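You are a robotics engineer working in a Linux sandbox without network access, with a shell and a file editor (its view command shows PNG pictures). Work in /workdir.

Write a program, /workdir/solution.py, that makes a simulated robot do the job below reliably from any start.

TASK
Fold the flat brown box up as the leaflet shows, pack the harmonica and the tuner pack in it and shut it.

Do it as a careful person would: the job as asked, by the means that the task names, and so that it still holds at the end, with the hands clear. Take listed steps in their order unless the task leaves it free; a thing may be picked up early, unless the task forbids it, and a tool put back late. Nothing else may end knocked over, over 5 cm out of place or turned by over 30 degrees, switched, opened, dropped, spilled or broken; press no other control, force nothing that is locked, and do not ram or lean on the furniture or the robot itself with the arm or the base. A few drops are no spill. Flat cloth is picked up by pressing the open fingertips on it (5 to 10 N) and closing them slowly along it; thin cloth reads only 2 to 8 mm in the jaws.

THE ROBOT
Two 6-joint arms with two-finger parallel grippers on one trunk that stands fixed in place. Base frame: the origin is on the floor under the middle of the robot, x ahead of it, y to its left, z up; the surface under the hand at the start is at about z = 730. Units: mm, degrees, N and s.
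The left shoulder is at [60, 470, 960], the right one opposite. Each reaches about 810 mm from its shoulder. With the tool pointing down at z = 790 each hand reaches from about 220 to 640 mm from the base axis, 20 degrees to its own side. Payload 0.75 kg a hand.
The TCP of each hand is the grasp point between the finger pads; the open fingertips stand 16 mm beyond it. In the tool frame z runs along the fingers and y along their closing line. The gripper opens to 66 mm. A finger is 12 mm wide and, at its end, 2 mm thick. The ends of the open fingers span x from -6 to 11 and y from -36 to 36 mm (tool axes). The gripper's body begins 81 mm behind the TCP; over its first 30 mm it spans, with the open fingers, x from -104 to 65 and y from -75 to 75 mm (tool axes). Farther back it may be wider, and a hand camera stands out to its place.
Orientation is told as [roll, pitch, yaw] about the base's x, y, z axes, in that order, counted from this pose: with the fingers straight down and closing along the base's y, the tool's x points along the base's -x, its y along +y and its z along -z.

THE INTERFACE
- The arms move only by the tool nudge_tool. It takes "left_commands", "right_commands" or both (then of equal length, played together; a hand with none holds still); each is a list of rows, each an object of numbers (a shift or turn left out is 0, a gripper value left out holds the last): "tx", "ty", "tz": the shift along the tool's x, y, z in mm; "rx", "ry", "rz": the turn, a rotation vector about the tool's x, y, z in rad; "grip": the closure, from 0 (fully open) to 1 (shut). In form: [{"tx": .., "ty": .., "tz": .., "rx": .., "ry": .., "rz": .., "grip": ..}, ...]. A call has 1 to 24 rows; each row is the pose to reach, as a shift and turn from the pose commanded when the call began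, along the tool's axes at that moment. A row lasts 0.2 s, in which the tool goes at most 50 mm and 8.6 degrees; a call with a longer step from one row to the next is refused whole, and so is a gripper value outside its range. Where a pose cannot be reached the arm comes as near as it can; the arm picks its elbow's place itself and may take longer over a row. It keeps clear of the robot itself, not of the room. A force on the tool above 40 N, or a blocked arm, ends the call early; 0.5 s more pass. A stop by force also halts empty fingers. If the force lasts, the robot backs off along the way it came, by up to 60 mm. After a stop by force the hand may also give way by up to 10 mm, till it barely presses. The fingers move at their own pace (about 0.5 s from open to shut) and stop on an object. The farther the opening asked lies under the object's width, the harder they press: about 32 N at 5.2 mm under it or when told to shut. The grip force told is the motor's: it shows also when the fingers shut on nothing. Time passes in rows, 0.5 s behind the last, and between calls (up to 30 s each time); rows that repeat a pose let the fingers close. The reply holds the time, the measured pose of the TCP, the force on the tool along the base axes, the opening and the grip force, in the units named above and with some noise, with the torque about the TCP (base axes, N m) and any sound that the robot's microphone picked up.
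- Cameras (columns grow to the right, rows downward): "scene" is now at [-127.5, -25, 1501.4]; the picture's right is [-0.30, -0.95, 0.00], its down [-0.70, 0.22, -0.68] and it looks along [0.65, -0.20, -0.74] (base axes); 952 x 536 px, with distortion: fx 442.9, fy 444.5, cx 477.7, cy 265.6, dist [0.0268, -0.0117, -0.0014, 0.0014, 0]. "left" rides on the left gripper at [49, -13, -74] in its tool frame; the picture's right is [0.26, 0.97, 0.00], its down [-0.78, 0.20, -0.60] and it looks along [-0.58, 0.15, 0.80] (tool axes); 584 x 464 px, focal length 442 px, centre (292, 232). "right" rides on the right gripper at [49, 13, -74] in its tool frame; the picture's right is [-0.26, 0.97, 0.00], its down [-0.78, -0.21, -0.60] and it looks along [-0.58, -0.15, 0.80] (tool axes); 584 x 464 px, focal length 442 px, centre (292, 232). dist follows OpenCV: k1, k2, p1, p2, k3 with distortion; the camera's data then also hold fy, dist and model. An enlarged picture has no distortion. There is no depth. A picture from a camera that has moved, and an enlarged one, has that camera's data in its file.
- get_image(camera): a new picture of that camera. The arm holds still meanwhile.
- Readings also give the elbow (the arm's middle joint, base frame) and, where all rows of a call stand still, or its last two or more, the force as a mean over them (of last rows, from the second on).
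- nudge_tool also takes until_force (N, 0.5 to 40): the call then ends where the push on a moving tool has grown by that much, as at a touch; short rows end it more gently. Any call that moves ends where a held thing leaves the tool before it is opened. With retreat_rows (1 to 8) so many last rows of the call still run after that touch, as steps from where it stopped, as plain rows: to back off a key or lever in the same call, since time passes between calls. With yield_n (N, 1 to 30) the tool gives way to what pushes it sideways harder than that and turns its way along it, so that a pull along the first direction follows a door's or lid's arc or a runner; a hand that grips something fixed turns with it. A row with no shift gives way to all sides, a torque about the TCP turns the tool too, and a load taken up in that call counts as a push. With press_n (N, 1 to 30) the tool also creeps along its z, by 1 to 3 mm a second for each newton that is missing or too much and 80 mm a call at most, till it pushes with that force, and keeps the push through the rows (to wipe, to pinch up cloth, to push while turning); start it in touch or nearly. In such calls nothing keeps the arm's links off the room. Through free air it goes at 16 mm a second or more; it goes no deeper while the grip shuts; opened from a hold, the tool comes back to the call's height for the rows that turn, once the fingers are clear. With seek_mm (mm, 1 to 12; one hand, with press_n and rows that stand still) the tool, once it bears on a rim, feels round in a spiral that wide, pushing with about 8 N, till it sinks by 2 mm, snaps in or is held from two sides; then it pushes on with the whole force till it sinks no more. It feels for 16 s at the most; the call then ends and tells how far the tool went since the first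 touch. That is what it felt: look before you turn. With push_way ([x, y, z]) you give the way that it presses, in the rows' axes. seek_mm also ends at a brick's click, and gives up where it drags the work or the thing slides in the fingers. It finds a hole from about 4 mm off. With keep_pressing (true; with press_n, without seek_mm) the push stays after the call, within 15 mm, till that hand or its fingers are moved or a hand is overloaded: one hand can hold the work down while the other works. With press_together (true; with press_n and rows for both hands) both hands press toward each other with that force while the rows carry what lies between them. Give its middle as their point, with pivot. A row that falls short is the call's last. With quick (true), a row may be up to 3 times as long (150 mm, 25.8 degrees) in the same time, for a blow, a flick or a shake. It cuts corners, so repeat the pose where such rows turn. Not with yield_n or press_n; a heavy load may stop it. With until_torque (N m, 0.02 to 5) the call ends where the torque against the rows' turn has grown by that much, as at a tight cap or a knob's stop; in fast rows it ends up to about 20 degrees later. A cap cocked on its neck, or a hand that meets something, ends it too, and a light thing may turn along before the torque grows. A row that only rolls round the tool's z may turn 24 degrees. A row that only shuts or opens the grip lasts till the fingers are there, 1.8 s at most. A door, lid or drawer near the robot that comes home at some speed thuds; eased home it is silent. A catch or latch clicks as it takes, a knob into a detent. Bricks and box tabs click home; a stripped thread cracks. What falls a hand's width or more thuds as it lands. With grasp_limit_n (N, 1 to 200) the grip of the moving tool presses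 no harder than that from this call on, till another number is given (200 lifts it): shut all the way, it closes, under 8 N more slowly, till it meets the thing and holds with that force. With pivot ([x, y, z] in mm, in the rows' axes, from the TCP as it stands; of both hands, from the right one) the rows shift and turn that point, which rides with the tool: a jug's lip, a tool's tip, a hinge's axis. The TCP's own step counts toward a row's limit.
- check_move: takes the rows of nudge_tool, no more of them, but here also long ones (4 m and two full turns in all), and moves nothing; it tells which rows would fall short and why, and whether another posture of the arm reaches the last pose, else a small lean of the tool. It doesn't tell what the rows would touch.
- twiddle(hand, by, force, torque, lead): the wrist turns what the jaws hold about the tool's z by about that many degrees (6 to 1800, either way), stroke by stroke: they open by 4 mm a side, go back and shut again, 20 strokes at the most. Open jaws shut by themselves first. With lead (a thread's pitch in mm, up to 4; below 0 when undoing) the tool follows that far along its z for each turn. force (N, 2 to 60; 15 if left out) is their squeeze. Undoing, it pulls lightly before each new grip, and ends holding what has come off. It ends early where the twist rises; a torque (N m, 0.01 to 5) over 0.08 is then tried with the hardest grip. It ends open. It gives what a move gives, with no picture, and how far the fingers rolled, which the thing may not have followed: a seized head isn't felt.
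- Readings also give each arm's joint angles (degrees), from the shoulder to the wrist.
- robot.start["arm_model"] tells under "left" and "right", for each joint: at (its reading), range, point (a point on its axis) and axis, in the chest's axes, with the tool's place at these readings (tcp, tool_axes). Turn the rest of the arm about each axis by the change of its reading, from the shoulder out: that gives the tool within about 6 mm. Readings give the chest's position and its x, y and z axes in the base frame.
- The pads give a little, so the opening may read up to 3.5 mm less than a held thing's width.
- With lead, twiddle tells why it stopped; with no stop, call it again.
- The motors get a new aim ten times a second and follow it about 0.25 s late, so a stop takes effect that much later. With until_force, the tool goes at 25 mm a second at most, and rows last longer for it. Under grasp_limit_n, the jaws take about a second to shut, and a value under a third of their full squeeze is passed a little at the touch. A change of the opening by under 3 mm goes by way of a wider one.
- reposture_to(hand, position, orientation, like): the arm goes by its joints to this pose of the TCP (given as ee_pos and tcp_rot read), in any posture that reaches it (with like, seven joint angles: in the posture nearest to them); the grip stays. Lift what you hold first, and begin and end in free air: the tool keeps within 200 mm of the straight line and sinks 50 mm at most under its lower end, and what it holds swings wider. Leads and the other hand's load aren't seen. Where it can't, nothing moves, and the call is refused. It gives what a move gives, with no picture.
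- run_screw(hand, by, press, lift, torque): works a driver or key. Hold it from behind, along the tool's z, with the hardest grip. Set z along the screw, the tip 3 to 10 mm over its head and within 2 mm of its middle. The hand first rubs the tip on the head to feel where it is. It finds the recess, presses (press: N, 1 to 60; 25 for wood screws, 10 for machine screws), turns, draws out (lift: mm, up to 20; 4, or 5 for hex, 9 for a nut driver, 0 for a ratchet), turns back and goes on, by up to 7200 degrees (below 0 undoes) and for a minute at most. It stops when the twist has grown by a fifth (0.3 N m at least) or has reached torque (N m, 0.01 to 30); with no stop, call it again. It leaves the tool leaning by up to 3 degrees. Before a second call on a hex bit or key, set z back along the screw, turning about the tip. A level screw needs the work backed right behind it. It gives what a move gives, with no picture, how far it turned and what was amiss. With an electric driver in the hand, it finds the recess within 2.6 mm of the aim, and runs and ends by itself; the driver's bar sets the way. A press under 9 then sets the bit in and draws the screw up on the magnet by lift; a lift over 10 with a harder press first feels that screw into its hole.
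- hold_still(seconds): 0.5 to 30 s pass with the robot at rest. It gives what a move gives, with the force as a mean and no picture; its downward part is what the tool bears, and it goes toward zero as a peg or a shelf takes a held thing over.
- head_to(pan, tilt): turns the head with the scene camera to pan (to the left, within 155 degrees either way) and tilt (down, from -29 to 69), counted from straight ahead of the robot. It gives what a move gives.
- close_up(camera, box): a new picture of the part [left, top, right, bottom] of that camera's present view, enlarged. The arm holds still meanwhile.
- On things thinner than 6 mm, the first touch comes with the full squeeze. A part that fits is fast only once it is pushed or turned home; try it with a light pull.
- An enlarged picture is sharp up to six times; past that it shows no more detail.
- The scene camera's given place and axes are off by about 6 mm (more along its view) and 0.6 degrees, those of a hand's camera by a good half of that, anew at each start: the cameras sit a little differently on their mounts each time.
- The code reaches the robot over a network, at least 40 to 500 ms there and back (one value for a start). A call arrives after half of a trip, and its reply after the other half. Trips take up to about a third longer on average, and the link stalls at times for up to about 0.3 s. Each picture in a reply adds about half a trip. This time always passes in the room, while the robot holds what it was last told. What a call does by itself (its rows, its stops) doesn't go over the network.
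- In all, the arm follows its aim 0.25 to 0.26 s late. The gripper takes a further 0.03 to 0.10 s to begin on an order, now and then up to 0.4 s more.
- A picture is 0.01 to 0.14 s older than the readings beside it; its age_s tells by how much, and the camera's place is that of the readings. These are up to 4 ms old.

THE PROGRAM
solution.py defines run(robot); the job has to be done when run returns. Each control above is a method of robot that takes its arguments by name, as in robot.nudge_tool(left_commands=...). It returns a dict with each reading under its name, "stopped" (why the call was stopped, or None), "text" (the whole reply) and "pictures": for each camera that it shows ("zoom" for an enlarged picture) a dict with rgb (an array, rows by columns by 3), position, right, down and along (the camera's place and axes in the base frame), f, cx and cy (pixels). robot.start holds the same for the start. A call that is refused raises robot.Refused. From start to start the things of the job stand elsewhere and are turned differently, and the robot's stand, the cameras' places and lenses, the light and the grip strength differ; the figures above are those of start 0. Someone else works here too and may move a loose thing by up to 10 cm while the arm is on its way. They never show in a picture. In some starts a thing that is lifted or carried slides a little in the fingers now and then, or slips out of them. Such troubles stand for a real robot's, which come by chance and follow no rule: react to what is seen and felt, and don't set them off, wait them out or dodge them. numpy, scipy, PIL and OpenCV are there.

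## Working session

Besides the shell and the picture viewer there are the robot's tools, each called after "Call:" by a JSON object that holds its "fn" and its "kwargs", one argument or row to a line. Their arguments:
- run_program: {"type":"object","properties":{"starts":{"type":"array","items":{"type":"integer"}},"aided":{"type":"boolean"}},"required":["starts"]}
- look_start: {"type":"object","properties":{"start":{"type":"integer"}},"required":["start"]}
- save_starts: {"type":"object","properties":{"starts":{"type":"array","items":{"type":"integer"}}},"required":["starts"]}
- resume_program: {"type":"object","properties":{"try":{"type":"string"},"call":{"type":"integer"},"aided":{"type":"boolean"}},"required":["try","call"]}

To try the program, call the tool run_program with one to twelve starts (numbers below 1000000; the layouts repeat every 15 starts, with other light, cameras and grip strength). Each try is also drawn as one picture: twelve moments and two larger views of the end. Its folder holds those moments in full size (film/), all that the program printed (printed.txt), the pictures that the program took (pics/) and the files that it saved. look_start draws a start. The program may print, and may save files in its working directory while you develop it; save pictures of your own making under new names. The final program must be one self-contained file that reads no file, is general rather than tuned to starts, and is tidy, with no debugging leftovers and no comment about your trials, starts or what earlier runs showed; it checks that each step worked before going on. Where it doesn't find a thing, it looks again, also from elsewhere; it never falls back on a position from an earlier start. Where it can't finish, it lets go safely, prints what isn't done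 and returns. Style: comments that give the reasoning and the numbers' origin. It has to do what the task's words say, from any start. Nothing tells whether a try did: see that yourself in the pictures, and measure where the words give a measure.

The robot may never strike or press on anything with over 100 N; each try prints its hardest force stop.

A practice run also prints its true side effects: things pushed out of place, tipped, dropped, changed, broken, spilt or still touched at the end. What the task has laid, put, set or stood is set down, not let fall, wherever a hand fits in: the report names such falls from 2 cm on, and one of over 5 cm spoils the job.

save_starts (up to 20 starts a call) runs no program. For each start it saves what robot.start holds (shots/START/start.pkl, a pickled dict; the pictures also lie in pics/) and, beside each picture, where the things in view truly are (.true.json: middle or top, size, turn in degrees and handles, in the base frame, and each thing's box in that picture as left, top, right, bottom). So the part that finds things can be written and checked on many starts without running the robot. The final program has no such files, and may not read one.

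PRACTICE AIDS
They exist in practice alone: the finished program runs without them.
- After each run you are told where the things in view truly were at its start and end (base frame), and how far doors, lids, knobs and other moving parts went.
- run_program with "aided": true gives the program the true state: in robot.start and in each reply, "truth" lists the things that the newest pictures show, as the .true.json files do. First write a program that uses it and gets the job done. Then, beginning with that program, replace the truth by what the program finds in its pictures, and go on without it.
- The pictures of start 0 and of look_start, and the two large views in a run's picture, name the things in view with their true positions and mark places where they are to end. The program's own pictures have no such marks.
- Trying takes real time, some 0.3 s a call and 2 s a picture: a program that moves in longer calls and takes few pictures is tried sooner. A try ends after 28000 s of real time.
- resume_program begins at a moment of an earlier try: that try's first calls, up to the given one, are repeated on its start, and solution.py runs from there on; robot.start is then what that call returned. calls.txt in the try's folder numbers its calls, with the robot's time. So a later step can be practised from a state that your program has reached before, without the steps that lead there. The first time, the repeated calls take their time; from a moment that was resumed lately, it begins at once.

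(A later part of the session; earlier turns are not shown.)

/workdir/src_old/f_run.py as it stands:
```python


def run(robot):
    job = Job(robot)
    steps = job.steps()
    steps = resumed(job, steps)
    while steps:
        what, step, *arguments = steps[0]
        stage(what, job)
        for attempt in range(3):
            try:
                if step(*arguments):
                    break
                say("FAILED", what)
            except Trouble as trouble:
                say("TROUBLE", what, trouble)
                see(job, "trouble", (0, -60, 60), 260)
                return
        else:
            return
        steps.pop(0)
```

```bash
cd /workdir; sed -n 1,420p src/e_job.py
```

```text
# ---------------------------------------------------------------------------- the job

CLEAR = 80.0                # fingertip height that passes over the 53 mm walls and the ears
LID_BACK = "back", 0, 60    # the scan for an open lid, which leans with the back wall
# The hand for each item, its width, and its place in the box: clear of the wings and the
# flap, and with room for a finger between the two.
ITEMS = {"harmonica": ("left", 27, (34, 0)), "tuner pack": ("right", 48, (-24, 0))}
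# Where each hand pushes the blank: the half width and the y of the inner wall and the flap.
ENDS = {"left": (82.6, 163), "right": (72.7, -305)}


def strain(hand, way):
    """By how much (mm or degrees) an arm at a waypoint is too near its stops, its wrist's
    dead point or the plate; below 0 it is at ease."""
    p = way.p - way.R @ TIP
    stretch, q = np.linalg.norm(p - HAND * way.R[:, 2] - shoulder(hand)) - REACH, inverse(hand, p, way.R)
    if q is None:
        return stretch
    room = ((p + BODY @ way.R.T)[:, ::2] - PLATE).max(1).min()
    return max(stretch, 19 - q[4], q[4] - 120, abs(q[5]) - 168, 10 - room)


def easiest(hand, choices, ways):
    """The first choice that leaves the arm at ease at all of ways(choice), or the nearest to it."""
    strains = []
    for choice in choices:
        strains.append(max(strain(hand, w) for w in ways(choice)))
        if strains[-1] < 0:
            return choice
    if min(strains) > 8:
        raise Trouble("a place is out of the %s hand's reach" % hand)
    return choices[np.argmin(strains)]


def hook_choices(hand, s, flat):
    """Tool axes for hooking side s. To get under a flat side, the hand is rolled so that the
    outer finger's pad is a ramp."""
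    return [turn(Y, s * roll) @ leaning(hand, lean) for roll in ((14, 11, 8) if flat else (8, 4, 0, -4))
            for lean in (22, 15, 29, 36, 42, 8)]


def opposite(hand):
    return "left" if hand == "right" else "right"


def raised(way, height):
    return Way(way.p + height * Z, way.R, way.gap)


class Job:
    def __init__(self, robot):
        self.rig = Rig(robot)
        self.eyes = Eyes(self.rig)
        self.box = Box(420, 30, 0)      # the middle of the space before the robot
        self.board = None
        self.goal = 35                  # how far from the board's middle the blank is to lie
        self.locked = set()             # creases that the tabs hold square
        self.set_down = set()           # items that a hand has put down in the box

    # ---- looking

    def look(self, *scans):
        """Find the box anew and measure creases: each scan is (name, lowest, highest angle)."""
        box = self.box
        corners = [box.corners({scan[0]: scan[end] for scan in scans}) for end in (1, 2)]
        view = self.eyes.scene(np.concatenate(corners + [box.corners()]), 30)
        if checked_look(locate(view, box, scans, self.locked)) < 0.4:
            raise Trouble("the box is not where it was")

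    def rests(self, name, least, most, *others):
        """Whether a crease now rests at the least angle or more."""
        self.look(*others, (name, -30 if "ear" in name[0] else 0, most))
        return self.box.angles[name] >= least

    def find_box(self, shift, spin_by):
        """Search for the box within a shift (mm) and a turn (degrees) of where it should be."""
        view = self.eyes.scene(self.box.corners(), shift + 20)
        search(view, self.box, shift, spin_by)
        fit(view, self.box)

    def look_again(self):
        """Take the hands out of the picture and search for the box, which may have been moved."""
        self.park()
        if self.board:
            self.find_box(112, 30)

    def gaze(self, hand, spot, R):
        """A waypoint from which a hand's camera looks at a spot of the blank, from as near to
        that as the arm reaches."""
        sight = R @ [-0.58, 0.15 * HANDS[hand], 0.80]
        tip = np.array([*spot, 0]) + sight * 125 / sight[2] - 25 * R[:, 0]
        ways = [self.box.way(tip, R, OPEN) for _ in range(12)]
        for i, way in enumerate(ways):
            way.p[0] = np.clip(way.p[0], 300, 470)
            way.p[:2] += unit(shoulder(hand) - way.p)[:2] * 15 * i
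        return easiest(hand, ways, lambda way: [way])

    def survey(self):
        """Find the blank, then look at it with both hands in their working postures and so
        measure how far the arms and cameras are from where they are read."""
        eyes, box = self.eyes, self.box
        wide = eyes.scene(box.corners(), 130)
        search(wide, box, 144, 15)
        if checked_look(fit(wide, box)) < 0.2:
            raise Trouble("the blank is not in sight")
        views = [wide]
        for left, right in ((((70, 130), spatula("left", 35)), ((70, -270), spatula("right", 40))),
                            (((-80, 130), leaning("left", 25, -X)), ((-70, -160), leaning("right", 8))),
                            (((60, 110), spatula("left", 0)), ((80, -150), spatula("right", 10))),
                            (((-70, 110), leaning("left", 12)), ((-80, -270), leaning("right", 25, X)))):
            self.rig.move(settle=True, left=[self.gaze("left", *left)], right=[self.gaze("right", *right)])
            views += [eyes.hand(hand) for hand in HANDS]
        views.append(eyes.scene(box.corners(), 40))
        if eyes.calibrate(box, views):
            self.feel_blank()
            self.board = eyes.board = find_board(wide, box)
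        calibrated(self, views)

    def feel_blank(self):
        """Pictures tell heights least well, so each hand also presses on the blank. Under that
        load the fingers give by about 0.6 mm."""
        ways = {hand: self.pressing(hand, (0, y), 20, (26, 32, 20)) for hand, y in zip(HANDS, (100, -180))}
        self.approach(**{hand: ways[hand][0] for hand in HANDS})
        self.rig.move(**{hand: ways[hand][1:] + ways[hand][2:] for hand in HANDS})
        for hand, arm in self.rig.arms.items():
            p, R = self.rig.tip(hand)
            arm.height += BOARD_TOP + CARD - 0.6 + lowest(R, 0) - p[2]
        self.rig.move(**{hand: self.let_up(hand, 40) for hand in HANDS})

    # ---- small moves

    def overhead(self):
        """The z at which a hand clears the box, however the hand is turned."""
        return self.box.corners()[:, 2].max() + 50

    def above(self, hand, way, height=CLEAR):
        """Waypoints that rise, cross over and end above a waypoint."""
        p, R = self.rig.arms[hand].tip()
        z = max(BOARD_TOP + height, min(p[2], self.overhead()))
        rise = [Way([p[0], p[1], z], R)] if p[2] < z - 1 else []
        return rise + [Way([way.p[0], way.p[1], max(z, way.p[2])], way.R, way.gap)]

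    def approach(self, height=CLEAR, **ways):
        """Bring hands over the top to waypoints in free air and take out their sag there."""
        self.rig.move(settle=True, **{hand: self.above(hand, w, height) + [w] for hand, w in ways.items()})

    def come_in(self, hand, way, distance):
        """Bring a hand to a waypoint in free air along its fingers, from that far behind it."""
        behind = Way(way.p - distance * way.R[:, 2], way.R, way.gap)
        self.rig.move(settle=True, **{hand: self.above(hand, behind, 0) + [behind, way]})

    def let_up(self, hand, height=8.0):
        """Waypoints that take the push off and rise."""
        p, R = self.rig.arms[hand].tip()
        return [Way(p + Z, R), Way(p + height * Z, R)]

    def let_go(self, hand):
        """Waypoints that take the push off and open the fingers from what they may grip."""
        p, R = self.rig.arms[hand].tip()
        return [Way(p, R), Way(p, R, min(OPEN, self.rig.gap(hand) + 20), rest=1)]

    def draw_out(self, hand, distance):
        """A waypoint that draws the fingers back along themselves."""
        p, R = self.rig.arms[hand].tip()
        return Way(p - distance * R[:, 2], R)

    def park(self, hands=HANDS):
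        """Let go and rise so high that the hands hide neither the box nor the items."""
        z, ways = max(BOARD_TOP + 190, self.overhead()), {}
        for hand in hands:
            p, R = self.rig.arms[hand].tip()
            goal = Way([np.clip(self.box.p[0] + 20, 400, 480), self.box.p[1] - 20 + 150 * HANDS[hand], z], leaning(hand, 15), OPEN)
            ways[hand] = [raised(goal, max(0, p[2] - goal.p[2])), goal]
            if p[2] < goal.p[2] - 20:
                out = self.draw_out(hand, min(70, goal.p[2] - p[2]))
                ways[hand][:0] = self.let_go(hand) + [out, raised(out, max(0, goal.p[2] - 30 - out.p[2]))]
        self.rig.move(settle=True, **ways)

    def pressing(self, hand, spot, force, leans, gap=0, closing=None):
        """A hovering waypoint, and those from there to the fingertips pressing on a spot."""
        def ways(R):
            p = np.array([*spot, CARD + lowest(R, gap)])
            return [self.box.way(p + 22 * Z, R, gap), self.box.way(p + 2 * Z, R, pace=SLOW),
                    self.box.way(p, R, force=-force * Z)]
        choices = [turn(Y, -out) @ leaning(hand, lean, closing) for out in (0, -4, -8, 6, 12, 18, 24, 30) for lean in leans]
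        return ways(easiest(hand, choices, ways))

    def holds(self, hand, way):
        """Whether a hand is pressing down at a waypoint."""
        arm = self.rig.arms[hand]
        return arm.force[2] < -15 and np.linalg.norm(arm.tip()[0] - way.p) < 8

    def hold_floor(self, hand, spot, leans, gap=0, closing=None):
        """Press the floor down at a spot, unless the hand does so already."""
        hover, *press = self.pressing(hand, spot, 24 if gap else 20, leans, gap, closing)
        if not self.holds(hand, press[-1]):
            self.rig.move(**{hand: self.let_up(hand) + self.above(hand, hover) + [hover] + press})

    def placed(self, name, angles, tilt):
        Rp, pp = self.box.fold(name, angles)
        return (tilt[0] @ Rp, tilt[0] @ pp + tilt[1]) if tilt else (Rp, pp)

    def against(self, name, spot, R, gap, which, angles, push=0.0, along=0.0, off=0.0, tilt=None, **how):
        """A waypoint with a finger on a panel's outer face, the creases being at the given
        angles. It pushes into the face and along it to the crease, or stands off it."""
        Rp, pp = self.placed(name, angles, tilt)
        p = touching(name, (Rp, pp), spot, R, gap, which) - off * Rp[:, 2]
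        way = self.box.way(p, R, gap, Rp @ (push * Z - along * PANELS[name][1]), **how)
        way.angles, way.tilt = angles, tilt
        return way

    def astride(self, name, spot, R, which, angles, wall, clear=0.0, **how):
        """As against, with the other finger that far behind the outer face of a wall, so
        that the wall takes none of the push."""
        (Rp, pp), (_, outward, _, outline) = self.box.fold(wall, angles), PANELS[wall]
        shut = touching(name, self.box.fold(name, angles), spot, R, 0, which)
        points, apart = (shut + finger(-which, 0) @ R.T - pp) @ Rp, -which * R[:, 1] @ Rp
        gap = OPEN
        for _ in range(2):
            height = (points + gap * apart) @ outward
            low = height < max(max(np.array(outline) @ outward[:2]), height.min() + 1)
            gap = min(OPEN, (points[low, 2].max() + clear) / -apart[2])
        return self.against(name, spot, R, gap, which, angles, **how)

    def hook(self, hand, s, R, depth, angles, push=0.0, along=0.0, off=0.0, tilt=None, **how):
        """As against, for the outer finger of an open hand at the free edge of a side."""
        Rp, pp = self.placed(("side", s), angles, tilt)
        p = hooking(("side", s), (Rp, pp), depth, R, OPEN, s * HANDS[hand]) + [s * off, 60 * HANDS[hand], 0]
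        way = self.box.way(p, R, OPEN, Rp @ (push * Z - along * s * X), **how)
        way.angles, way.tilt = angles, tilt
        return way

    def gripping(self, name, spot, axes, angles, gap=None, lead=0.0, **how):
        """A waypoint with a panel between the fingertips. The tool axes are those on the flat
        blank; they turn on by lead about the crease, which takes up the play of the pads."""
        Rp, pp = self.box.fold(name, angles)
        R = Rp @ turn(np.cross(PANELS[name][1], Z), lead) @ axes
        way = self.box.way(pp + Rp @ [*spot, CARD / 2], R, gap, **how)
        way.angles = angles
        return way

    def wait(self, seconds):
        self.rig.call("hold_still", seconds=seconds)

    # ---- the sides

    def hooks(self, hand, s, R, flat):
        """The waypoints that decide whether a hand reaches to fold a side."""
        return [self.hook(hand, s, R, 5 if flat else 11, {("side", s): a}, off=7) for a in (0 if flat else 20, 90, 130)]

    def hook_axes(self, hand, s, flat):
        return easiest(hand, hook_choices(hand, s, flat), lambda R: self.hooks(hand, s, R, flat))

    def choose_goal(self):
        """The place across the board at which one side overhangs it, by 9 mm or more, and both
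        sides are reached most easily. Beyond x = 432 or 460 the far ears are out of reach."""
        def effort(goal):
            s, there = np.sign(goal), self.board.p - self.box.p + goal * self.board.R[:, 0]
            return max(-6, *(min(max(strain("left", Way(way.p + there, way.R)) for way in self.hooks("left", side, R, side == s))
                                 for R in hook_choices("left", side, side == s)) for side in (1, -1)))

        goals = [goal for goal in (35, -35, -45, -55, -65) if self.board.p[0] + goal < (460 if goal > 0 else 432)]
        self.goal = min(goals + [-75], key=effort)

    def short(self, hand):
        """How far that hand's end of the blank has yet to slide."""
        return self.goal - (self.box.p + self.box.R @ Y * ENDS[hand][1] - self.board.p) @ self.board.R[:, 0]

    def overhangs(self):
        return all(abs(self.short(hand)) < limit for hand, limit in zip(HANDS, (4, 9)))

    def skim(self, **travels):
        """Move fingertips that press on the board by so much in the box's axes, 1 mm above the
        board: on it, their friction would bend the soft arm down till they jam. That is finer
        than the arms follow, so each short step corrects the height that the last one reached."""
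        rig = self.rig
        ends = {hand: rig.tip(hand)[0] + self.box.R @ travel + 1.3 * Z for hand, travel in travels.items()}
        for _ in range(24):
            ways = {}
            for hand, end in ends.items():
                (aimed, R), lack = rig.arms[hand].tip(), end - rig.tip(hand)[0]
                forth = self.box.R @ unit(travels[hand])
                if lack @ forth > 1:
                    step = min(lack @ forth, 8 - (aimed - end + lack) @ forth)
                    ways[hand] = [Way(aimed + step * forth + 0.8 * lack[2] * Z, R, pace=5)]
            say("   skim", *[np.round(end - rig.tip(hand)[0], 1) for hand, end in ends.items()])
            if not ways:
                return
            rig.move(**ways)

    def slide(self):
        """No finger gets under card that lies flat, so push the blank by both ends till a side
        overhangs the board. The fingers trail, which keeps them off the arms' plate."""
        box = self.box

        def beside(hand):
            s, (x, y) = np.sign(self.short(hand)), ENDS[hand]

            def ways(R):
                p = np.array([-s * (x + 26), y, lowest(R, 0)])
                return [box.way(p + 15 * Z, R, 0), box.way(p, R, force=-8 * Z, pace=SLOW, rest=1)]

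            return ways(easiest(hand, [turn(Y, s * trail) @ leaning(hand, lean) for trail in (12, 20, 28, 4)
                                       for lean in (28, 36, 20, 44)], ways))

        self.choose_goal()
        say("goal", self.goal)
        play = dict.fromkeys(HANDS, 23.5)       # the fingertips' way to the blank's edge
        for _ in range(3):
            shorts, before = {hand: self.short(hand) for hand in HANDS if abs(self.short(hand)) > 2}, box.p
            self.approach(25, **{hand: beside(hand)[0] for hand in shorts})
            self.look()
            if np.linalg.norm(box.p - before) > 4:
                raise Trouble("the blank was moved")
            self.rig.move(**{hand: beside(hand) for hand in shorts})
            self.skim(**{hand: X * (short + np.sign(short) * play[hand]) for hand, short in shorts.items()})
            tips = {hand: self.rig.arms[hand].tip() for hand in shorts}
            self.rig.move(**{hand: [Way(p + [-12 * np.sign(shorts[hand]), 0, 25], R)] for hand, (p, R) in tips.items()})
            see(self, "slid")
            shift = 0.65 * self.short("left") + 0.35 * self.short("right")
            box.put(*(box.p + shift * self.board.R[:, 0])[:2], self.board.yaw)
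            self.find_box(24, 6)
            say("short", np.array([self.short(hand) for hand in HANDS]))
            if self.overhangs():
                return
            for hand, short in shorts.items():
                play[hand] += np.clip(self.short(hand) * np.sign(short), -5, 5)

    def start_crease(self, s):
        """Side s lies on the board: press it flat and tip the rest of the blank up by the
        overhanging one, which leaves it raised. The nearer hand takes the far side."""
        if not self.overhangs():
            self.slide()
        hand, presser = ("right", "left") if s > 0 and self.box.p[1] > 40 else ("left", "right")
        R = self.hook_axes(hand, -s, True)

        def tipped(angle, **how):
            T = turn(Y, s * angle)
            return self.hook(hand, -s, R, 5, {("side", s): angle}, tilt=(T, (np.eye(3) - T) @ [s * 86.5, 0, CARD / 2]), **how)

        hover, *press = self.pressing(presser, (126 if s > 0 else -114, 45 * HANDS[presser]), 20, (20, 12, 28, 36))
        self.approach(**{hand: raised(tipped(0, off=7), 20), presser: hover})
        self.rig.move(**{hand: [tipped(0, off=7, pace=SLOW, rest=1)], presser: press})
        see(self, "beside")
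        self.rig.move(**{hand: [tipped(0, along=7, pace=4, rest=1)]
                         + [tipped(a, along=7, push=1.5, pace=20) for a in (4, 12, 24, 36, 48)]})
        self.wait(2)
        see(self, "tipped")
        self.rig.move(**{hand: [tipped(a, along=4, pace=30) for a in (36, 24, 12, 5)]
                         + [tipped(0, along=3, pace=SLOW), tipped(0, off=7)]})
        self.box.angles["side", s] = 15
        self.rig.move(**{hand: self.let_up(hand, 60), presser: self.let_up(presser, 60)})

    def hold_blank(self):
        self.hold_floor("right", (0, -50), (42, 36, 30))

    def fold_side(self, s):
        """Swing a side over and press it down to 148 degrees, so that it springs back upright."""
        side = "side", s
        flat = self.box.angles[side] < 7
        rest = 0 if flat else self.box.angles[side]
        R = self.hook_axes("left", s, flat)
        # Beside a raised side, one fingertip stays off the board and the other off the floor.
        depth = 5 if flat else np.clip(0.9 * rest - max(1.5, 3 + s * OPEN * R[2, 1]), 4, 11)

        def at(angle, **how):
            below = np.interp(angle, (40, 80), (depth, 12)) if angle < 90 else 12 * np.sin(np.radians(angle))
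            return self.hook("left", s, R, below, {side: angle}, **how)

        self.hold_blank()
        self.approach(left=at(rest, off=8))
        see(self, "beside side")
        along = 11 if flat else 5
        self.rig.move(left=[at(rest, along=along, pace=4, rest=1)] + [
            at(a, along=np.interp(a, (30, 80), (along, 0)), push=min(4.5, (a - rest) / (3 if flat else 15)), pace=SLOW)
            for a in np.arange(132, rest + 3, -10)[::-1]] + [at(148, push=14, pace=4)])
        self.wait(24)
        see(self, "side held")
        self.box.angles.update({side: 87, ("front ear", s): -11, ("back ear", s): -11})
        self.rig.move(left=[at(a) for a in (135, 118, 100, 86)] + [at(86, off=7), raised(at(86, off=7), 45)])
        self.rig.move(left=[self.draw_out("left", 40)])

    # ---- the ears

    def fold_front_ear(self, s):
        self.hold_blank()
        self.fold_ear("left", ("front ear", s))

    def fold_back_ear(self, s):
        self.hold_front()
        self.rig.move(right=self.let_up("right"))
        self.fold_ear("right", ("back ear", s))

    def fold_ear(self, hand, name):
        """Sweep an ear in with one finger's pad, then take it on the other's and pinch it
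        towards its side, to 160 degrees, from where it springs back square. The first push
        is low down, or it would fold the side rather than the ear."""
        s, end = name[1], HANDS[hand]
        side, outer = ("side", s), s * end

        def swept(R, angle, **how):
            return self.against(name, (s * 103, end * 120), R, 36, outer, {name: angle, side: 89}, **how)

        def pinched(R, angle, clear=0.0, **how):
            return self.astride(name, (s * 112, end * 120), R, -outer, {name: angle, side: 94}, side, clear, **how)

        R = easiest(hand, [turn(Y, -out) @ leaning(hand, lean) for out in (0, 8, 16) for lean in (30, 22, 38, 14)],
                    lambda R: [swept(R, -30, off=10), swept(R, 100), pinched(R, 45, off=12), pinched(R, 160)])
        self.approach(**{hand: swept(R, -32, off=7)})
        self.box.angles[name] = 50
        start = pinched(R, 42, 20, off=12)
        back = swept(R, 45, off=5)
        self.rig.move(**{hand: [swept(R, a, push=np.interp(a, (-25, 20), (0, 1.5)), pace=14) for a in np.linspace(-25, 100, 8)]
                         + [swept(R, 72), back, Way(back.p + self.box.R @ [0, end * 32, 0], back.R),
                            Way(start.p + self.box.R @ [0, end * 20, 0], start.R, OPEN), start]})
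        self.rig.move(**{hand: [pinched(R, a, np.interp(a, (95, 135), (16, 0)), push=0.7, pace=12)
                                for a in np.linspace(50, 160, 8)]})
        self.wait(1.2)
        see(self, "ear held")
```

```bash
cd /workdir; sed -n 421,830p src/e_job.py; cat src/f_run.py
```

```text
        self.box.angles[name], free = 89, pinched(R, 85, 10, off=6)
        self.rig.move(**{hand: [pinched(R, a, pace=16) for a in (140, 120, 100)] + [pinched(R, 86, 6), free, raised(free, 55)]})
        self.rig.move(**{hand: [self.draw_out(hand, 70)]})

    # ---- the front wall

    def get_under(self, hand, edge, to_x=None):
        """The other hand tips the box up by its near side, and may carry it to another x,
        while this one puts its lower finger under the panel that ends at y = edge."""
        box, side, end = self.box, ("side", -1), HANDS[hand]
        holder = opposite(hand)
        Rp, pp = box.fold(side)
        # The grip is near the centre of gravity; the box tips on its lid or on its front edge.
        y, pivot, T = (0, -200 * Y, turn(X, 7)) if end > 0 else (-45, 83 * Y, turn(X, -11))
        grip = pp + Rp @ [-116, y, CARD / 2]
        up = pivot + T @ (grip - pivot) + 5 * Z
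        R = easiest(holder, [turn(Y, box.angles[side] - 90) @ leaning(holder, lean, -X) for lean in (18, 10, 2, 26, 34)],
                    lambda R: [box.way(grip, R), box.way(up, T @ R)])
        take, lift = box.way(grip, R, 40), box.way(up, T @ R, pace=SLOW)
        if to_x:
            box.put(to_x, box.p[1], 0)
        spade = easiest(hand, [spatula(hand, 42, yaw) for yaw in (0, 10, 20)], lambda R: [box.way([-20, end * 30, 55], R)])

        def lower_tip(inward, z, **how):
            return box.way([-20, edge - end * inward, z] - end * spade @ Y * OPEN / 2, spade, OPEN, **how)

        self.rig.move(**{holder: self.let_go(holder)})
        self.approach(**{holder: take, hand: lower_tip(-18, 16)})
        self.rig.move(**{holder: [Way(take.p, take.R, 0, rest=2), lift, box.way(up, T @ R, pace=SLOW)]})
        see(self, "lifted", (0, -60, 0), 330)
        self.rig.move(**{hand: [lower_tip(8, 15, pace=12), lower_tip(24, 13, pace=12)]})
        self.rig.move(**{holder: [box.way(grip + 3 * Z, R, pace=SLOW), box.way(grip + 3 * Z, R, 40, rest=1)]})
        return spade

    def on_inner(self, R, x, y, which, front, top, inner, **how):
        return self.against("inner", (x, y), R, OPEN, which, {"front": front, "top": top, "inner": inner}, **how)

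    def hold_middle(self):
        self.hold_floor("right", (40, -15), (42, 36, 30))

    def raise_front(self):
        """Lift the front wall with the lower finger and start the crease along its top."""
        spade = self.get_under("left", 195)
        self.hold_middle()
        self.box.angles["front"] = 9
        self.look(("front", 0, 40))
        self.rig.move(left=[self.on_inner(spade, -20, 175, 1, a, 4, 3, push=2.5, pace=16) for a in (20, 34, 48, 62, 76, 90)]
                      + [self.on_inner(spade, -20, 175, 1, 90, a, 10, push=5.5, pace=SLOW) for a in (15, 30)])
        see(self, "front up", half=130)
        self.rig.move(left=[self.on_inner(spade, -20, 175, 1, a, 15, 2) for a in (85, 65, 48)]
                      + [self.on_inner(spade, -20, 175, 1, 48, 15, 2, off=8)])
        self.box.angles.update(front=45, top=10)
        p, R = self.rig.arms["left"].tip()
        self.rig.move(left=[Way(p + self.box.R @ [0, 50, 25], R)])

    def front_axes(self, lean):
        """The left hand's axes astride the front wall."""
        out = easiest("left", range(0, 26, 5), lambda out: [self.box.way([-42, 70, 14], turn(Y, -out) @ spatula("left", -6))])
        return turn(Y, -out) @ spatula("left", lean)

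    def roll_front(self):
        """The upper finger rolls the inner wall over and down; the lower one backs the front
        wall. The push starts far out, where it is too light to drive the front wall into the
        ears, and then comes close to the creases, or the narrow top would stall on the ears.
        Closing drives the tabs home."""
        box, R = self.box, self.front_axes(25)

        def straddle(total, y, lean, push):
            top = min(97, 0.84 * total)
            return self.astride("inner", (-42, y), self.front_axes(lean), -1, {"front": 89, "top": top, "inner": total - top},
                                "front", pace=6, push=push, along=np.interp(total, (80, 105), (0, -4)))

        def rock(lean, gap=None, y=78.2, rest=1):
            return box.way([-42, y, 14], self.front_axes(lean), gap, rest=rest)

        self.hold_middle()
        if box.angles["inner"] < 25:
            start = self.on_inner(R, -42, 182, -1, 42, 8, 0, off=16)
            behind = Way(start.p + box.R @ [0, 8, 30], start.R, OPEN)
            self.rig.move(left=self.above("left", behind, 0) + [behind, start])
            self.rig.move(left=[self.on_inner(R, -42, 182, -1, a, 10, 2, push=2, pace=14) for a in (45, 60, 75, 88)]
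                          + [self.on_inner(R, -42, y, -1, 88, 0.8 * a, 0.2 * a, push=push, pace=SLOW)
                             for a, y, push in ((30, 179, 3.5), (45, 172, 4.5), (60, 164, 6), (75, 158, 8))])
        else:       # it is rolled from an earlier try, so the lower finger has to stand it up
            R = self.front_axes(45)
            ways = [box.way([-42, y, z] - R @ Y * gap / 2, R, gap, pace=14) for y, z, gap in ((145, 26, OPEN), (108, 30, OPEN), (86, 41, 44))]
            self.approach(110, left=ways[0])
            self.rig.move(left=ways[1:])
        self.rig.sounds = ""
        box.angles.update(front=50, top=48, inner=48)       # where it springs back to if the tabs miss
        self.rig.move(left=[straddle(*row) for row in ((90, 157, 22, 10), (105, 158, 14, 10), (120, 163, 7, 8),
                                                       (133, 170, 1, 6), (146, 177, -4, 5), (158, 183, -6, 4))])
        self.rig.move(left=[rock(-6, 0, 72), rock(0, y=75), rock(5), rock(0, rest=0), rock(-6)])
        for _ in range(6):
            self.rig.move(left=[rock(-6, 14), rock(5), rock(5, 0, rest=2), rock(0, rest=0), rock(-7)])
            see(self, "rocked", half=130)
            if self.rig.sounds.count("click") >= 2:
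                self.locked = {"front", "top", "inner", *((name, s) for name in ("side", "front ear") for s in (1, -1))}
                box.angles.update(dict.fromkeys(self.locked, 90))
                break
        self.rig.move(left=[rock(-7, 30), rock(0), raised(rock(0), CLEAR)])

    def front_locked(self):
        """Whether both tabs were heard to click home, and the box has the shape that goes with it."""
        self.look()
        return bool(self.locked)

    # ---- the back wall and the lid

    def hold_front(self):
        """The left hand, astride the finished front wall, grips it and presses it down."""
        grip = self.box.way([-42, 78.2, 16], self.front_axes(0), 30)
        if not self.holds("left", grip):
            self.rig.move(left=self.let_go("left"))
            self.approach(left=grip)
            self.rig.move(left=[Way(grip.p, grip.R, 0, rest=2), Way(grip.p, grip.R, force=-20 * Z)])

    def hold_tub(self):
        self.hold_floor("left", (0, 14), (20, 16, 24), OPEN, -X)

    def raise_back(self):
        """Stand the back wall up, and start the lid's crease while the floor is held down.
        The box is first carried to where both hands reach all round it."""
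        spade = self.get_under("right", -332, max(385, self.board.p[0] - BOARD_WIDTH / 2 + 88))

        def at(back, lid, **how):
            return self.against("flap", (-20, -308), spade, OPEN, -1, {"back": back, "lid": lid, "flap": 2}, **how)

        self.hold_tub()
        self.box.angles.update(back=3, lid=3)
        self.look(("back", 0, 20))
        self.rig.move(right=[at(a, 7, push=1, pace=30) for a in np.linspace(8, 90, 8)]
                      + [at(90, a, push=2, pace=20) for a in (18, 30)])
        see(self, "lid creased", (0, -80, 100), 250)
        self.rig.move(right=[at(90, 14, push=1, pace=20)])
        self.wait(3)
        self.rig.move(right=[at(a, 8) for a in (88, 74, 60, 46, 36, 28)])
        self.box.angles.update(back=37, lid=6)
        self.rig.move(right=[self.draw_out("right", 145)])

    def roll_wing(self, s):
        """The lid gives way to the least push, so the fingers have to start the crease
        between them: grip the wing and roll it over. A slight pull keeps the lid straight."""
        wing = "wing", s
        rest, pull = self.box.angles[wing], self.box.fold("lid")[0] @ (-2 * Y)

        def rolled(angle, gap=None, **how):
            return self.gripping(wing, (s * 112, -252), aim([-s * 0.15, 1, 0], Z), {wing: angle}, gap, **how)

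        self.hold_tub()
        self.come_in("right", rolled(rest, OPEN), 95)
        self.rig.move(right=[rolled(rest, 0, rest=2)] + [rolled(a, lead=8, force=pull) for a in np.linspace(rest + 7, 112, 8)])
        see(self, "wing rolled", (0, -150, 80), 220)
        self.box.angles[wing] = 61
        self.rig.move(right=[rolled(a) for a in (95, 75, 60)] + [rolled(60, 40, rest=1)])
        self.rig.move(right=[self.draw_out("right", 95)])

    def fold_flap(self):
        """Grip the flap from above and roll it over, laying the lid back to stay in reach."""
        rest, back = self.box.angles["flap"], self.box.angles["back"]

        def rolled(angle, gap=None, **how):
            angles = {"flap": angle, "back": np.interp(angle, (40, 100), (back, 25))}
            return self.gripping("flap", (-25, -312), aim(Y, Z), angles, gap, **how)

        self.hold_tub()
        self.come_in("right", rolled(rest, OPEN), 45)
        self.rig.move(right=[rolled(rest, 0, rest=2)] + [rolled(a, lead=6) for a in np.linspace(rest + 7, 98, 8)])
        see(self, "flap rolled", (0, -150, 130), 250)
        self.box.angles["flap"] = 52
        self.rig.move(right=[rolled(a) for a in (84, 68, 52)] + [rolled(52, 40, rest=1)])
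        self.rig.move(right=[self.draw_out("right", 40)])

    def press_wing(self, s):
        """Push a wing upright by its edge, lay the lid back on the board and press the wing
        flat on it. It then rests just past square, and so will pass inside the side wall."""
        wing, rest, bend = ("wing", s), self.box.angles["back"], self.box.angles["lid"]
        first = min(self.box.angles[wing], 62)

        def at(R, angle, back, **how):
            angles = {wing: angle, "back": back, "lid": bend * back / max(rest, 1)}
            return self.against(wing, (s * 113, -225), R, OPEN, -s, angles, **how)

        R = easiest("right", [turn(Y, -s * roll) @ leaning("right", lean) for lean in (14, 22, 30) for roll in (6, 0)],
                    lambda R: [at(R, 55, rest, off=14), at(R, 95, rest), at(R, 100, 0), at(R, 170, 0)])
        start = at(R, first - 6, rest, off=14)
        self.hold_tub()
        self.approach(start.p[2] - BOARD_TOP + 60, right=start)
        self.rig.move(right=[at(R, a, rest, push=p, pace=SLOW) for a, p in ((first, 0), (78, 1.5), (95, 3))]
                      + [at(R, 100, b, push=3.5, pace=16) for b in np.linspace(rest, 0, 5)[1:]])
        see(self, "lid down", (0, -150, 80), 220)
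        self.rig.move(right=[at(R, a, 0, push=p, pace=7) for a, p in ((118, 5), (136, 6), (154, 8), (170, 12))])
        self.wait(3)
        see(self, "wing flat", (0, -150, 80), 220)
        self.box.angles.update({wing: 96, "back": 3, "lid": 3})
        self.rig.move(right=[at(R, a, 0) for a in (150, 130, 110)] + [at(R, 95, 2), at(R, 90, 4, off=8)])
        self.rig.move(right=[self.draw_out("right", 80)])

    # ---- packing

    def seek(self, name):
        """Where an item lies: at its end of the board, in the box, or anywhere else on it."""
        box, hand = self.box, ITEMS[name][0]
        ends = [280, 0, -440, -220, 440] if hand == "left" else [-440, 0, 280, -220, -580]
        for y in sorted(ends, key=lambda y: y != 0 or name not in self.set_down):
            middle = self.board.p + self.board.R[:, 1] * ((box.p - self.board.p) @ self.board.R[:, 1] + y)
            place = checked_item(self, name, find_item(self.eyes.scene(np.array([middle]), 170), name))
            if place is not None:
                return place
        raise Trouble("the %s is not in sight" % name)

    def watching(self, hand, take):
        """A waypoint clear of the box from which a hand's camera has the place of a grip in the middle."""
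        camera, sight = take.R @ (MOUNTS[hand][0] - TIP), take.R @ MOUNTS[hand][1][:, 2]
        tip = take.p + 8 * Z - camera - sight * min(300, (CLEAR - 10 + camera[2]) / -sight[2])
        tip[2] = max(tip[2], take.p[2] + CLEAR - 10)
        ways = [Way(tip + (take.p - tip) * [f, f, 0], take.R, take.gap) for f in (0, 0.15, 0.3, 0.45)]
        return easiest(hand, ways, lambda way: [way])

    def pack(self, name):
        """Take an item across its width and set it down lengthwise in the box. The hand
        leans along the item, and alike at both places, so that the item lands flat."""
        box, (hand, width, spot) = self.box, ITEMS[name]

        def ways(place):
            inside_box = np.abs((place[:2] - box.p[:2]) @ box.R[:2, :2]).max() < 80
            gap, floor = (width + 16, CARD) if inside_box else (OPEN, 0)

            def both(choice):
                out, lean, about = choice
                R = leaning(hand, lean)
                over = turn(Y, out) @ turn(Z, place[2] + about) @ R
                return [Way([*place[:2], BOARD_TOP + floor + lowest(over, gap) + 4], over, gap),
                        box.way([*spot, CARD + lowest(R, 0) + 4], R)]

            towards = shoulder(hand)[:2] - place[:2]
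            abouts = sorted((90, -90), key=lambda about: -HANDS[hand] * turn(Z, place[2] + about)[:2, 1] @ towards)
            return both(easiest(hand, [(out, lean, about) for out in (0, 4, 8) for lean in (6, 12, 18, 24, 30, 0)
                                       for about in abouts], both))

        self.park()
        place = self.seek(name)
        self.set_down.discard(name)
        other = opposite(hand)
        p, R = self.rig.arms[other].tip()
        self.rig.move(**{other: [Way(p + 90 * HANDS[other] * Y, R)]})
        # Someone may move the item while the hand is on its way, so the hand looks again.
        for _ in range(3):
            take = ways(place)[0]
            self.approach(**{hand: self.watching(hand, take)})
            before, place = place, checked_item(self, name, find_item(self.eyes.hand(hand), name, place))
            if place is None:
                raise Trouble("the %s is not under the hand" % name)
            if np.linalg.norm(place[:2] - before[:2]) < 10:
                break
        take, put = ways(place)
        self.approach(**{hand: raised(take, 35)})
        self.rig.move(**{hand: [Way(take.p, take.R, pace=15), Way(take.p, take.R, 0, rest=2)]})
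        see(self, "holds " + name, take.p - box.p)
        if abs(self.rig.gap(hand) - width) > 9:
            raise Trouble("the fingers missed the " + name)
        self.rig.move(carrying=True, settle=True, **{hand: [Way(take.p + 20 * Z, take.R, pace=SLOW), Way(take.p + CLEAR * Z, take.R),
                                                            Way(put.p + CLEAR * Z, put.R), Way(put.p + 14 * Z, put.R, pace=20)]})
        see(self, "carries " + name)
        if abs(self.rig.gap(hand) - width) > 9:
            raise Trouble("the %s slipped out" % name)
        self.rig.move(**{hand: [Way(put.p, put.R, force=-3 * Z, pace=5, rest=1), Way(put.p, put.R, width + 9, rest=2),
                                Way(put.p + 25 * Z, put.R, pace=SLOW), Way(put.p + CLEAR * Z, put.R)]})
        self.set_down.add(name)
        self.park([hand])

    def packed(self, name):
        """Whether an item was set down, and is seen to lie at its place in the box."""
        self.look(LID_BACK)
        if name not in self.set_down:
            return False
        there = self.box.way([*ITEMS[name][2], 0], DOWN).p
        return np.linalg.norm(self.seek(name)[:2] - there[:2]) < 18

    # ---- shutting

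    def pusher_axes(self, lean):
        """The left hand's axes before the front wall."""
        out = easiest("left", range(0, 26, 5), lambda out: [self.box.way([-10, 55, 60], turn(Y, -out) @ leaning("left", 24))])
        return turn(Y, -out) @ leaning("left", lean)

    def pusher(self, y, z, lean, **how):
        """A waypoint for the rear side of the shut left fingertips."""
        R = self.pusher_axes(lean)
        return self.box.way([-10, y, z] + 5.1 * R[:, 0], R, 0, **how)

    def stand_lid(self):
        """The bent flap is a ramp under which the lower finger gets to the lid and swings it
        over. Then the upper finger takes the lid's weight and slides down to its crease."""
        box = self.box

        def at(back, lid, **how):
            R = spatula("right", np.interp(back + lid, (20, 90, 140), (52, 36, 50)))
            return self.against("lid", (-20, -268), R, OPEN, -1, {"back": back, "lid": lid}, **how)

        def low(y, z=0.0, **how):
            R = spatula("right", 52)
            return box.way([-20, y, z + 1.5] + R @ Y * OPEN / 2, R, OPEN, **how)

        self.approach(right=low(-335, 14))
        self.rig.move(right=[low(-308, 6, pace=SLOW), low(-308, force=-8 * Z, pace=SLOW, rest=1)])
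        self.skim(right=36 * Y)
        see(self, "under lid", (0, -120, 60), 260)
        self.rig.move(right=[at(a, 3, push=0.7, pace=25) for a in np.linspace(12, 90, 7)]
                      + [at(90, a, push=1, pace=20) for a in (16, 28, 40, 52)])
        see(self, "lid over", (0, -60, 100), 260)
        box.angles.update(back=90, lid=52)
        self.rig.move(right=[self.against("lid", (0, y), spatula("right", lean), OPEN, which, {}, pace=14)
                             for y, lean, which in ((-205, 44, -1), (-255, 32, 1), (-176, 32, 1))])

    def shut_lid(self):
        """The right hand's upper finger pushes the lid down while the lower one backs the box.
        The left fingertips first stop the box from sliding, then bend the flap in and go down
        with it: they would jam it if it had to slide on them."""
        box = self.box

        def on_lid(lid, **how):
            R = spatula("right", np.interp(lid, (52, 64, 90), (32, 38, 32)))
            return self.astride("lid", (0, -183), R, 1, {"back": 90, "lid": lid}, "back", **how)

        def on_flap(lid, flap, push=0.0, **how):
            back = 90 - 0.45 * push         # the back wall gives way by that much
            return self.against("flap", (-10, -318), self.pusher_axes(42), 0, 0,
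                                {"back": back, "lid": lid + 90 - back, "flap": flap}, push, **how)

        self.approach(left=self.pusher(94, 25, 52))
        self.rig.move(left=[self.pusher(84, 25, 52, pace=5)])
        if box.angles["back"] < 50:
            self.stand_lid()
        else:
            self.come_in("right", self.against("lid", (0, -176), spatula("right", 32), OPEN, 1, {}, off=8), 70)
        self.rig.move(right=[on_lid(a, push=2.5, along=-1, pace=5) for a in (56, 61)])
        box.angles.update(back=90, lid=59)
        self.rig.move(left=[self.pusher(130, 40, 42), self.pusher(135, 125, 42)])
        self.look(("lid", 40, 80), ("flap", 15, 80))
        lid, flap = box.angles["back"] + box.angles["lid"] - 90, box.angles["flap"]
        self.rig.move(settle=True, left=[on_flap(lid, flap, off=14)])
        self.rig.move(left=[on_flap(lid, a, min(6, (a - flap) / 8), pace=5) for a in np.linspace(flap, 110, 6)])
        see(self, "flap in", (0, 0, 60), 200)
        lids = np.linspace(lid, 77, 8)[1:]
        self.rig.move(left=[on_flap(a, 110, 6, along=-1) for a in lids], right=[on_lid(a + 2, push=4, along=-1) for a in lids])
        see(self, "lid 77", (0, 0, 60), 200)
        if self.rig.tip("left")[0][2] - self.rig.arms["left"].tip()[0][2] > 5:
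            raise Trouble("the flap is caught on the front wall")
        self.rig.move(left=[on_flap(77.5, 100, 4), on_flap(78, 88, off=4, pace=5), self.pusher(95, 95, 30), self.pusher(50, 95, 24)],
                      right=[on_lid(81, push=6, along=-1), on_lid(85, push=8, along=-1)])
        see(self, "left off", (0, 0, 60), 200)
        self.rig.move(left=[self.pusher(50, 60, 24, pace=7, force=-4 * Z, rest=1)], right=[on_lid(84, push=3)])
        see(self, "lid 90", (0, 0, 60), 200)
        box.angles.update(lid=91, flap=89)
        self.rig.move(right=[on_lid(84, off=6, clear=6)], left=self.let_up("left", 60))
        self.park()

    def is_shut(self):
        """Whether the lid lies level, which it only does with its flap inside the front wall."""
        self.look(("back", 0, 95), ("lid", 0, 98))
        return self.box.angles["back"] + self.box.angles["lid"] > 175

    # ---- the whole job

    def steps(self):
        """In the leaflet's order: what is to be done, how, and how to tell that it is."""
        def rests(*what):
            return partial(self.rests, *what)

        called = {1: "far", -1: "near"}
        yield "find the blank", self.survey, lambda: self.board is not None
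        yield "slide it to the board's edge", self.slide, self.overhangs
        over = int(np.sign(self.goal))
        yield "start a side's crease", partial(self.start_crease, -over), rests(("side", -over), 8, 40)
        for s in (-over, over):
            yield "fold the %s side up" % called[s], partial(self.fold_side, s), rests(("side", s), 76, 110)
        for s in (over, -over):
            yield "fold the %s front ear in" % called[s], partial(self.fold_front_ear, s), rests(("front ear", s), 68, 110)
        yield "raise the front wall", self.raise_front, rests("front", 28, 70)
        yield "roll the front wall over and lock it", self.roll_front, self.front_locked
        for s in (1, -1):
            yield "fold the %s back ear in" % called[s], partial(self.fold_back_ear, s), rests(("back ear", s), 68, 110)
        yield "raise the back wall", self.raise_back, rests("back", 18, 60)
        for s in (1, -1):
            yield "bend the %s wing" % called[s], partial(self.roll_wing, s), rests(("wing", s), 35, 90, LID_BACK)
        yield "bend the flap", self.fold_flap, rests("flap", 32, 80, LID_BACK)
        for s in (1, -1):
            yield "fold the %s wing in" % called[s], partial(self.press_wing, s), rests(("wing", s), 89, 120, LID_BACK)
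        for name in ITEMS:
            yield "pack the " + name, partial(self.pack, name), partial(self.packed, name)
        yield "shut the lid", self.shut_lid, self.is_shut

    def achieve(self, action, check):
        """Act and check. If that fails, check again with a clear view before acting anew."""
        for act in [action, self.look_again] * 4:
            try:
                act()
                if check():
                    return True
                say("FAILED")
            except (Trouble, self.rig.robot.Refused) as trouble:
                print("Trouble:", trouble)
                see(self, "trouble", (0, -60, 60), 260)
        return False


def run(robot):
    job = Job(robot)
    steps = resumed(job)
    for what, action, check in steps:
        stage(what, job)
        if not job.achieve(action, check):
            print("Not done: " + "; ".join([what] + [step[0] for step in steps]) + ".")
            return
    print("The box is folded, packed and shut.")
```

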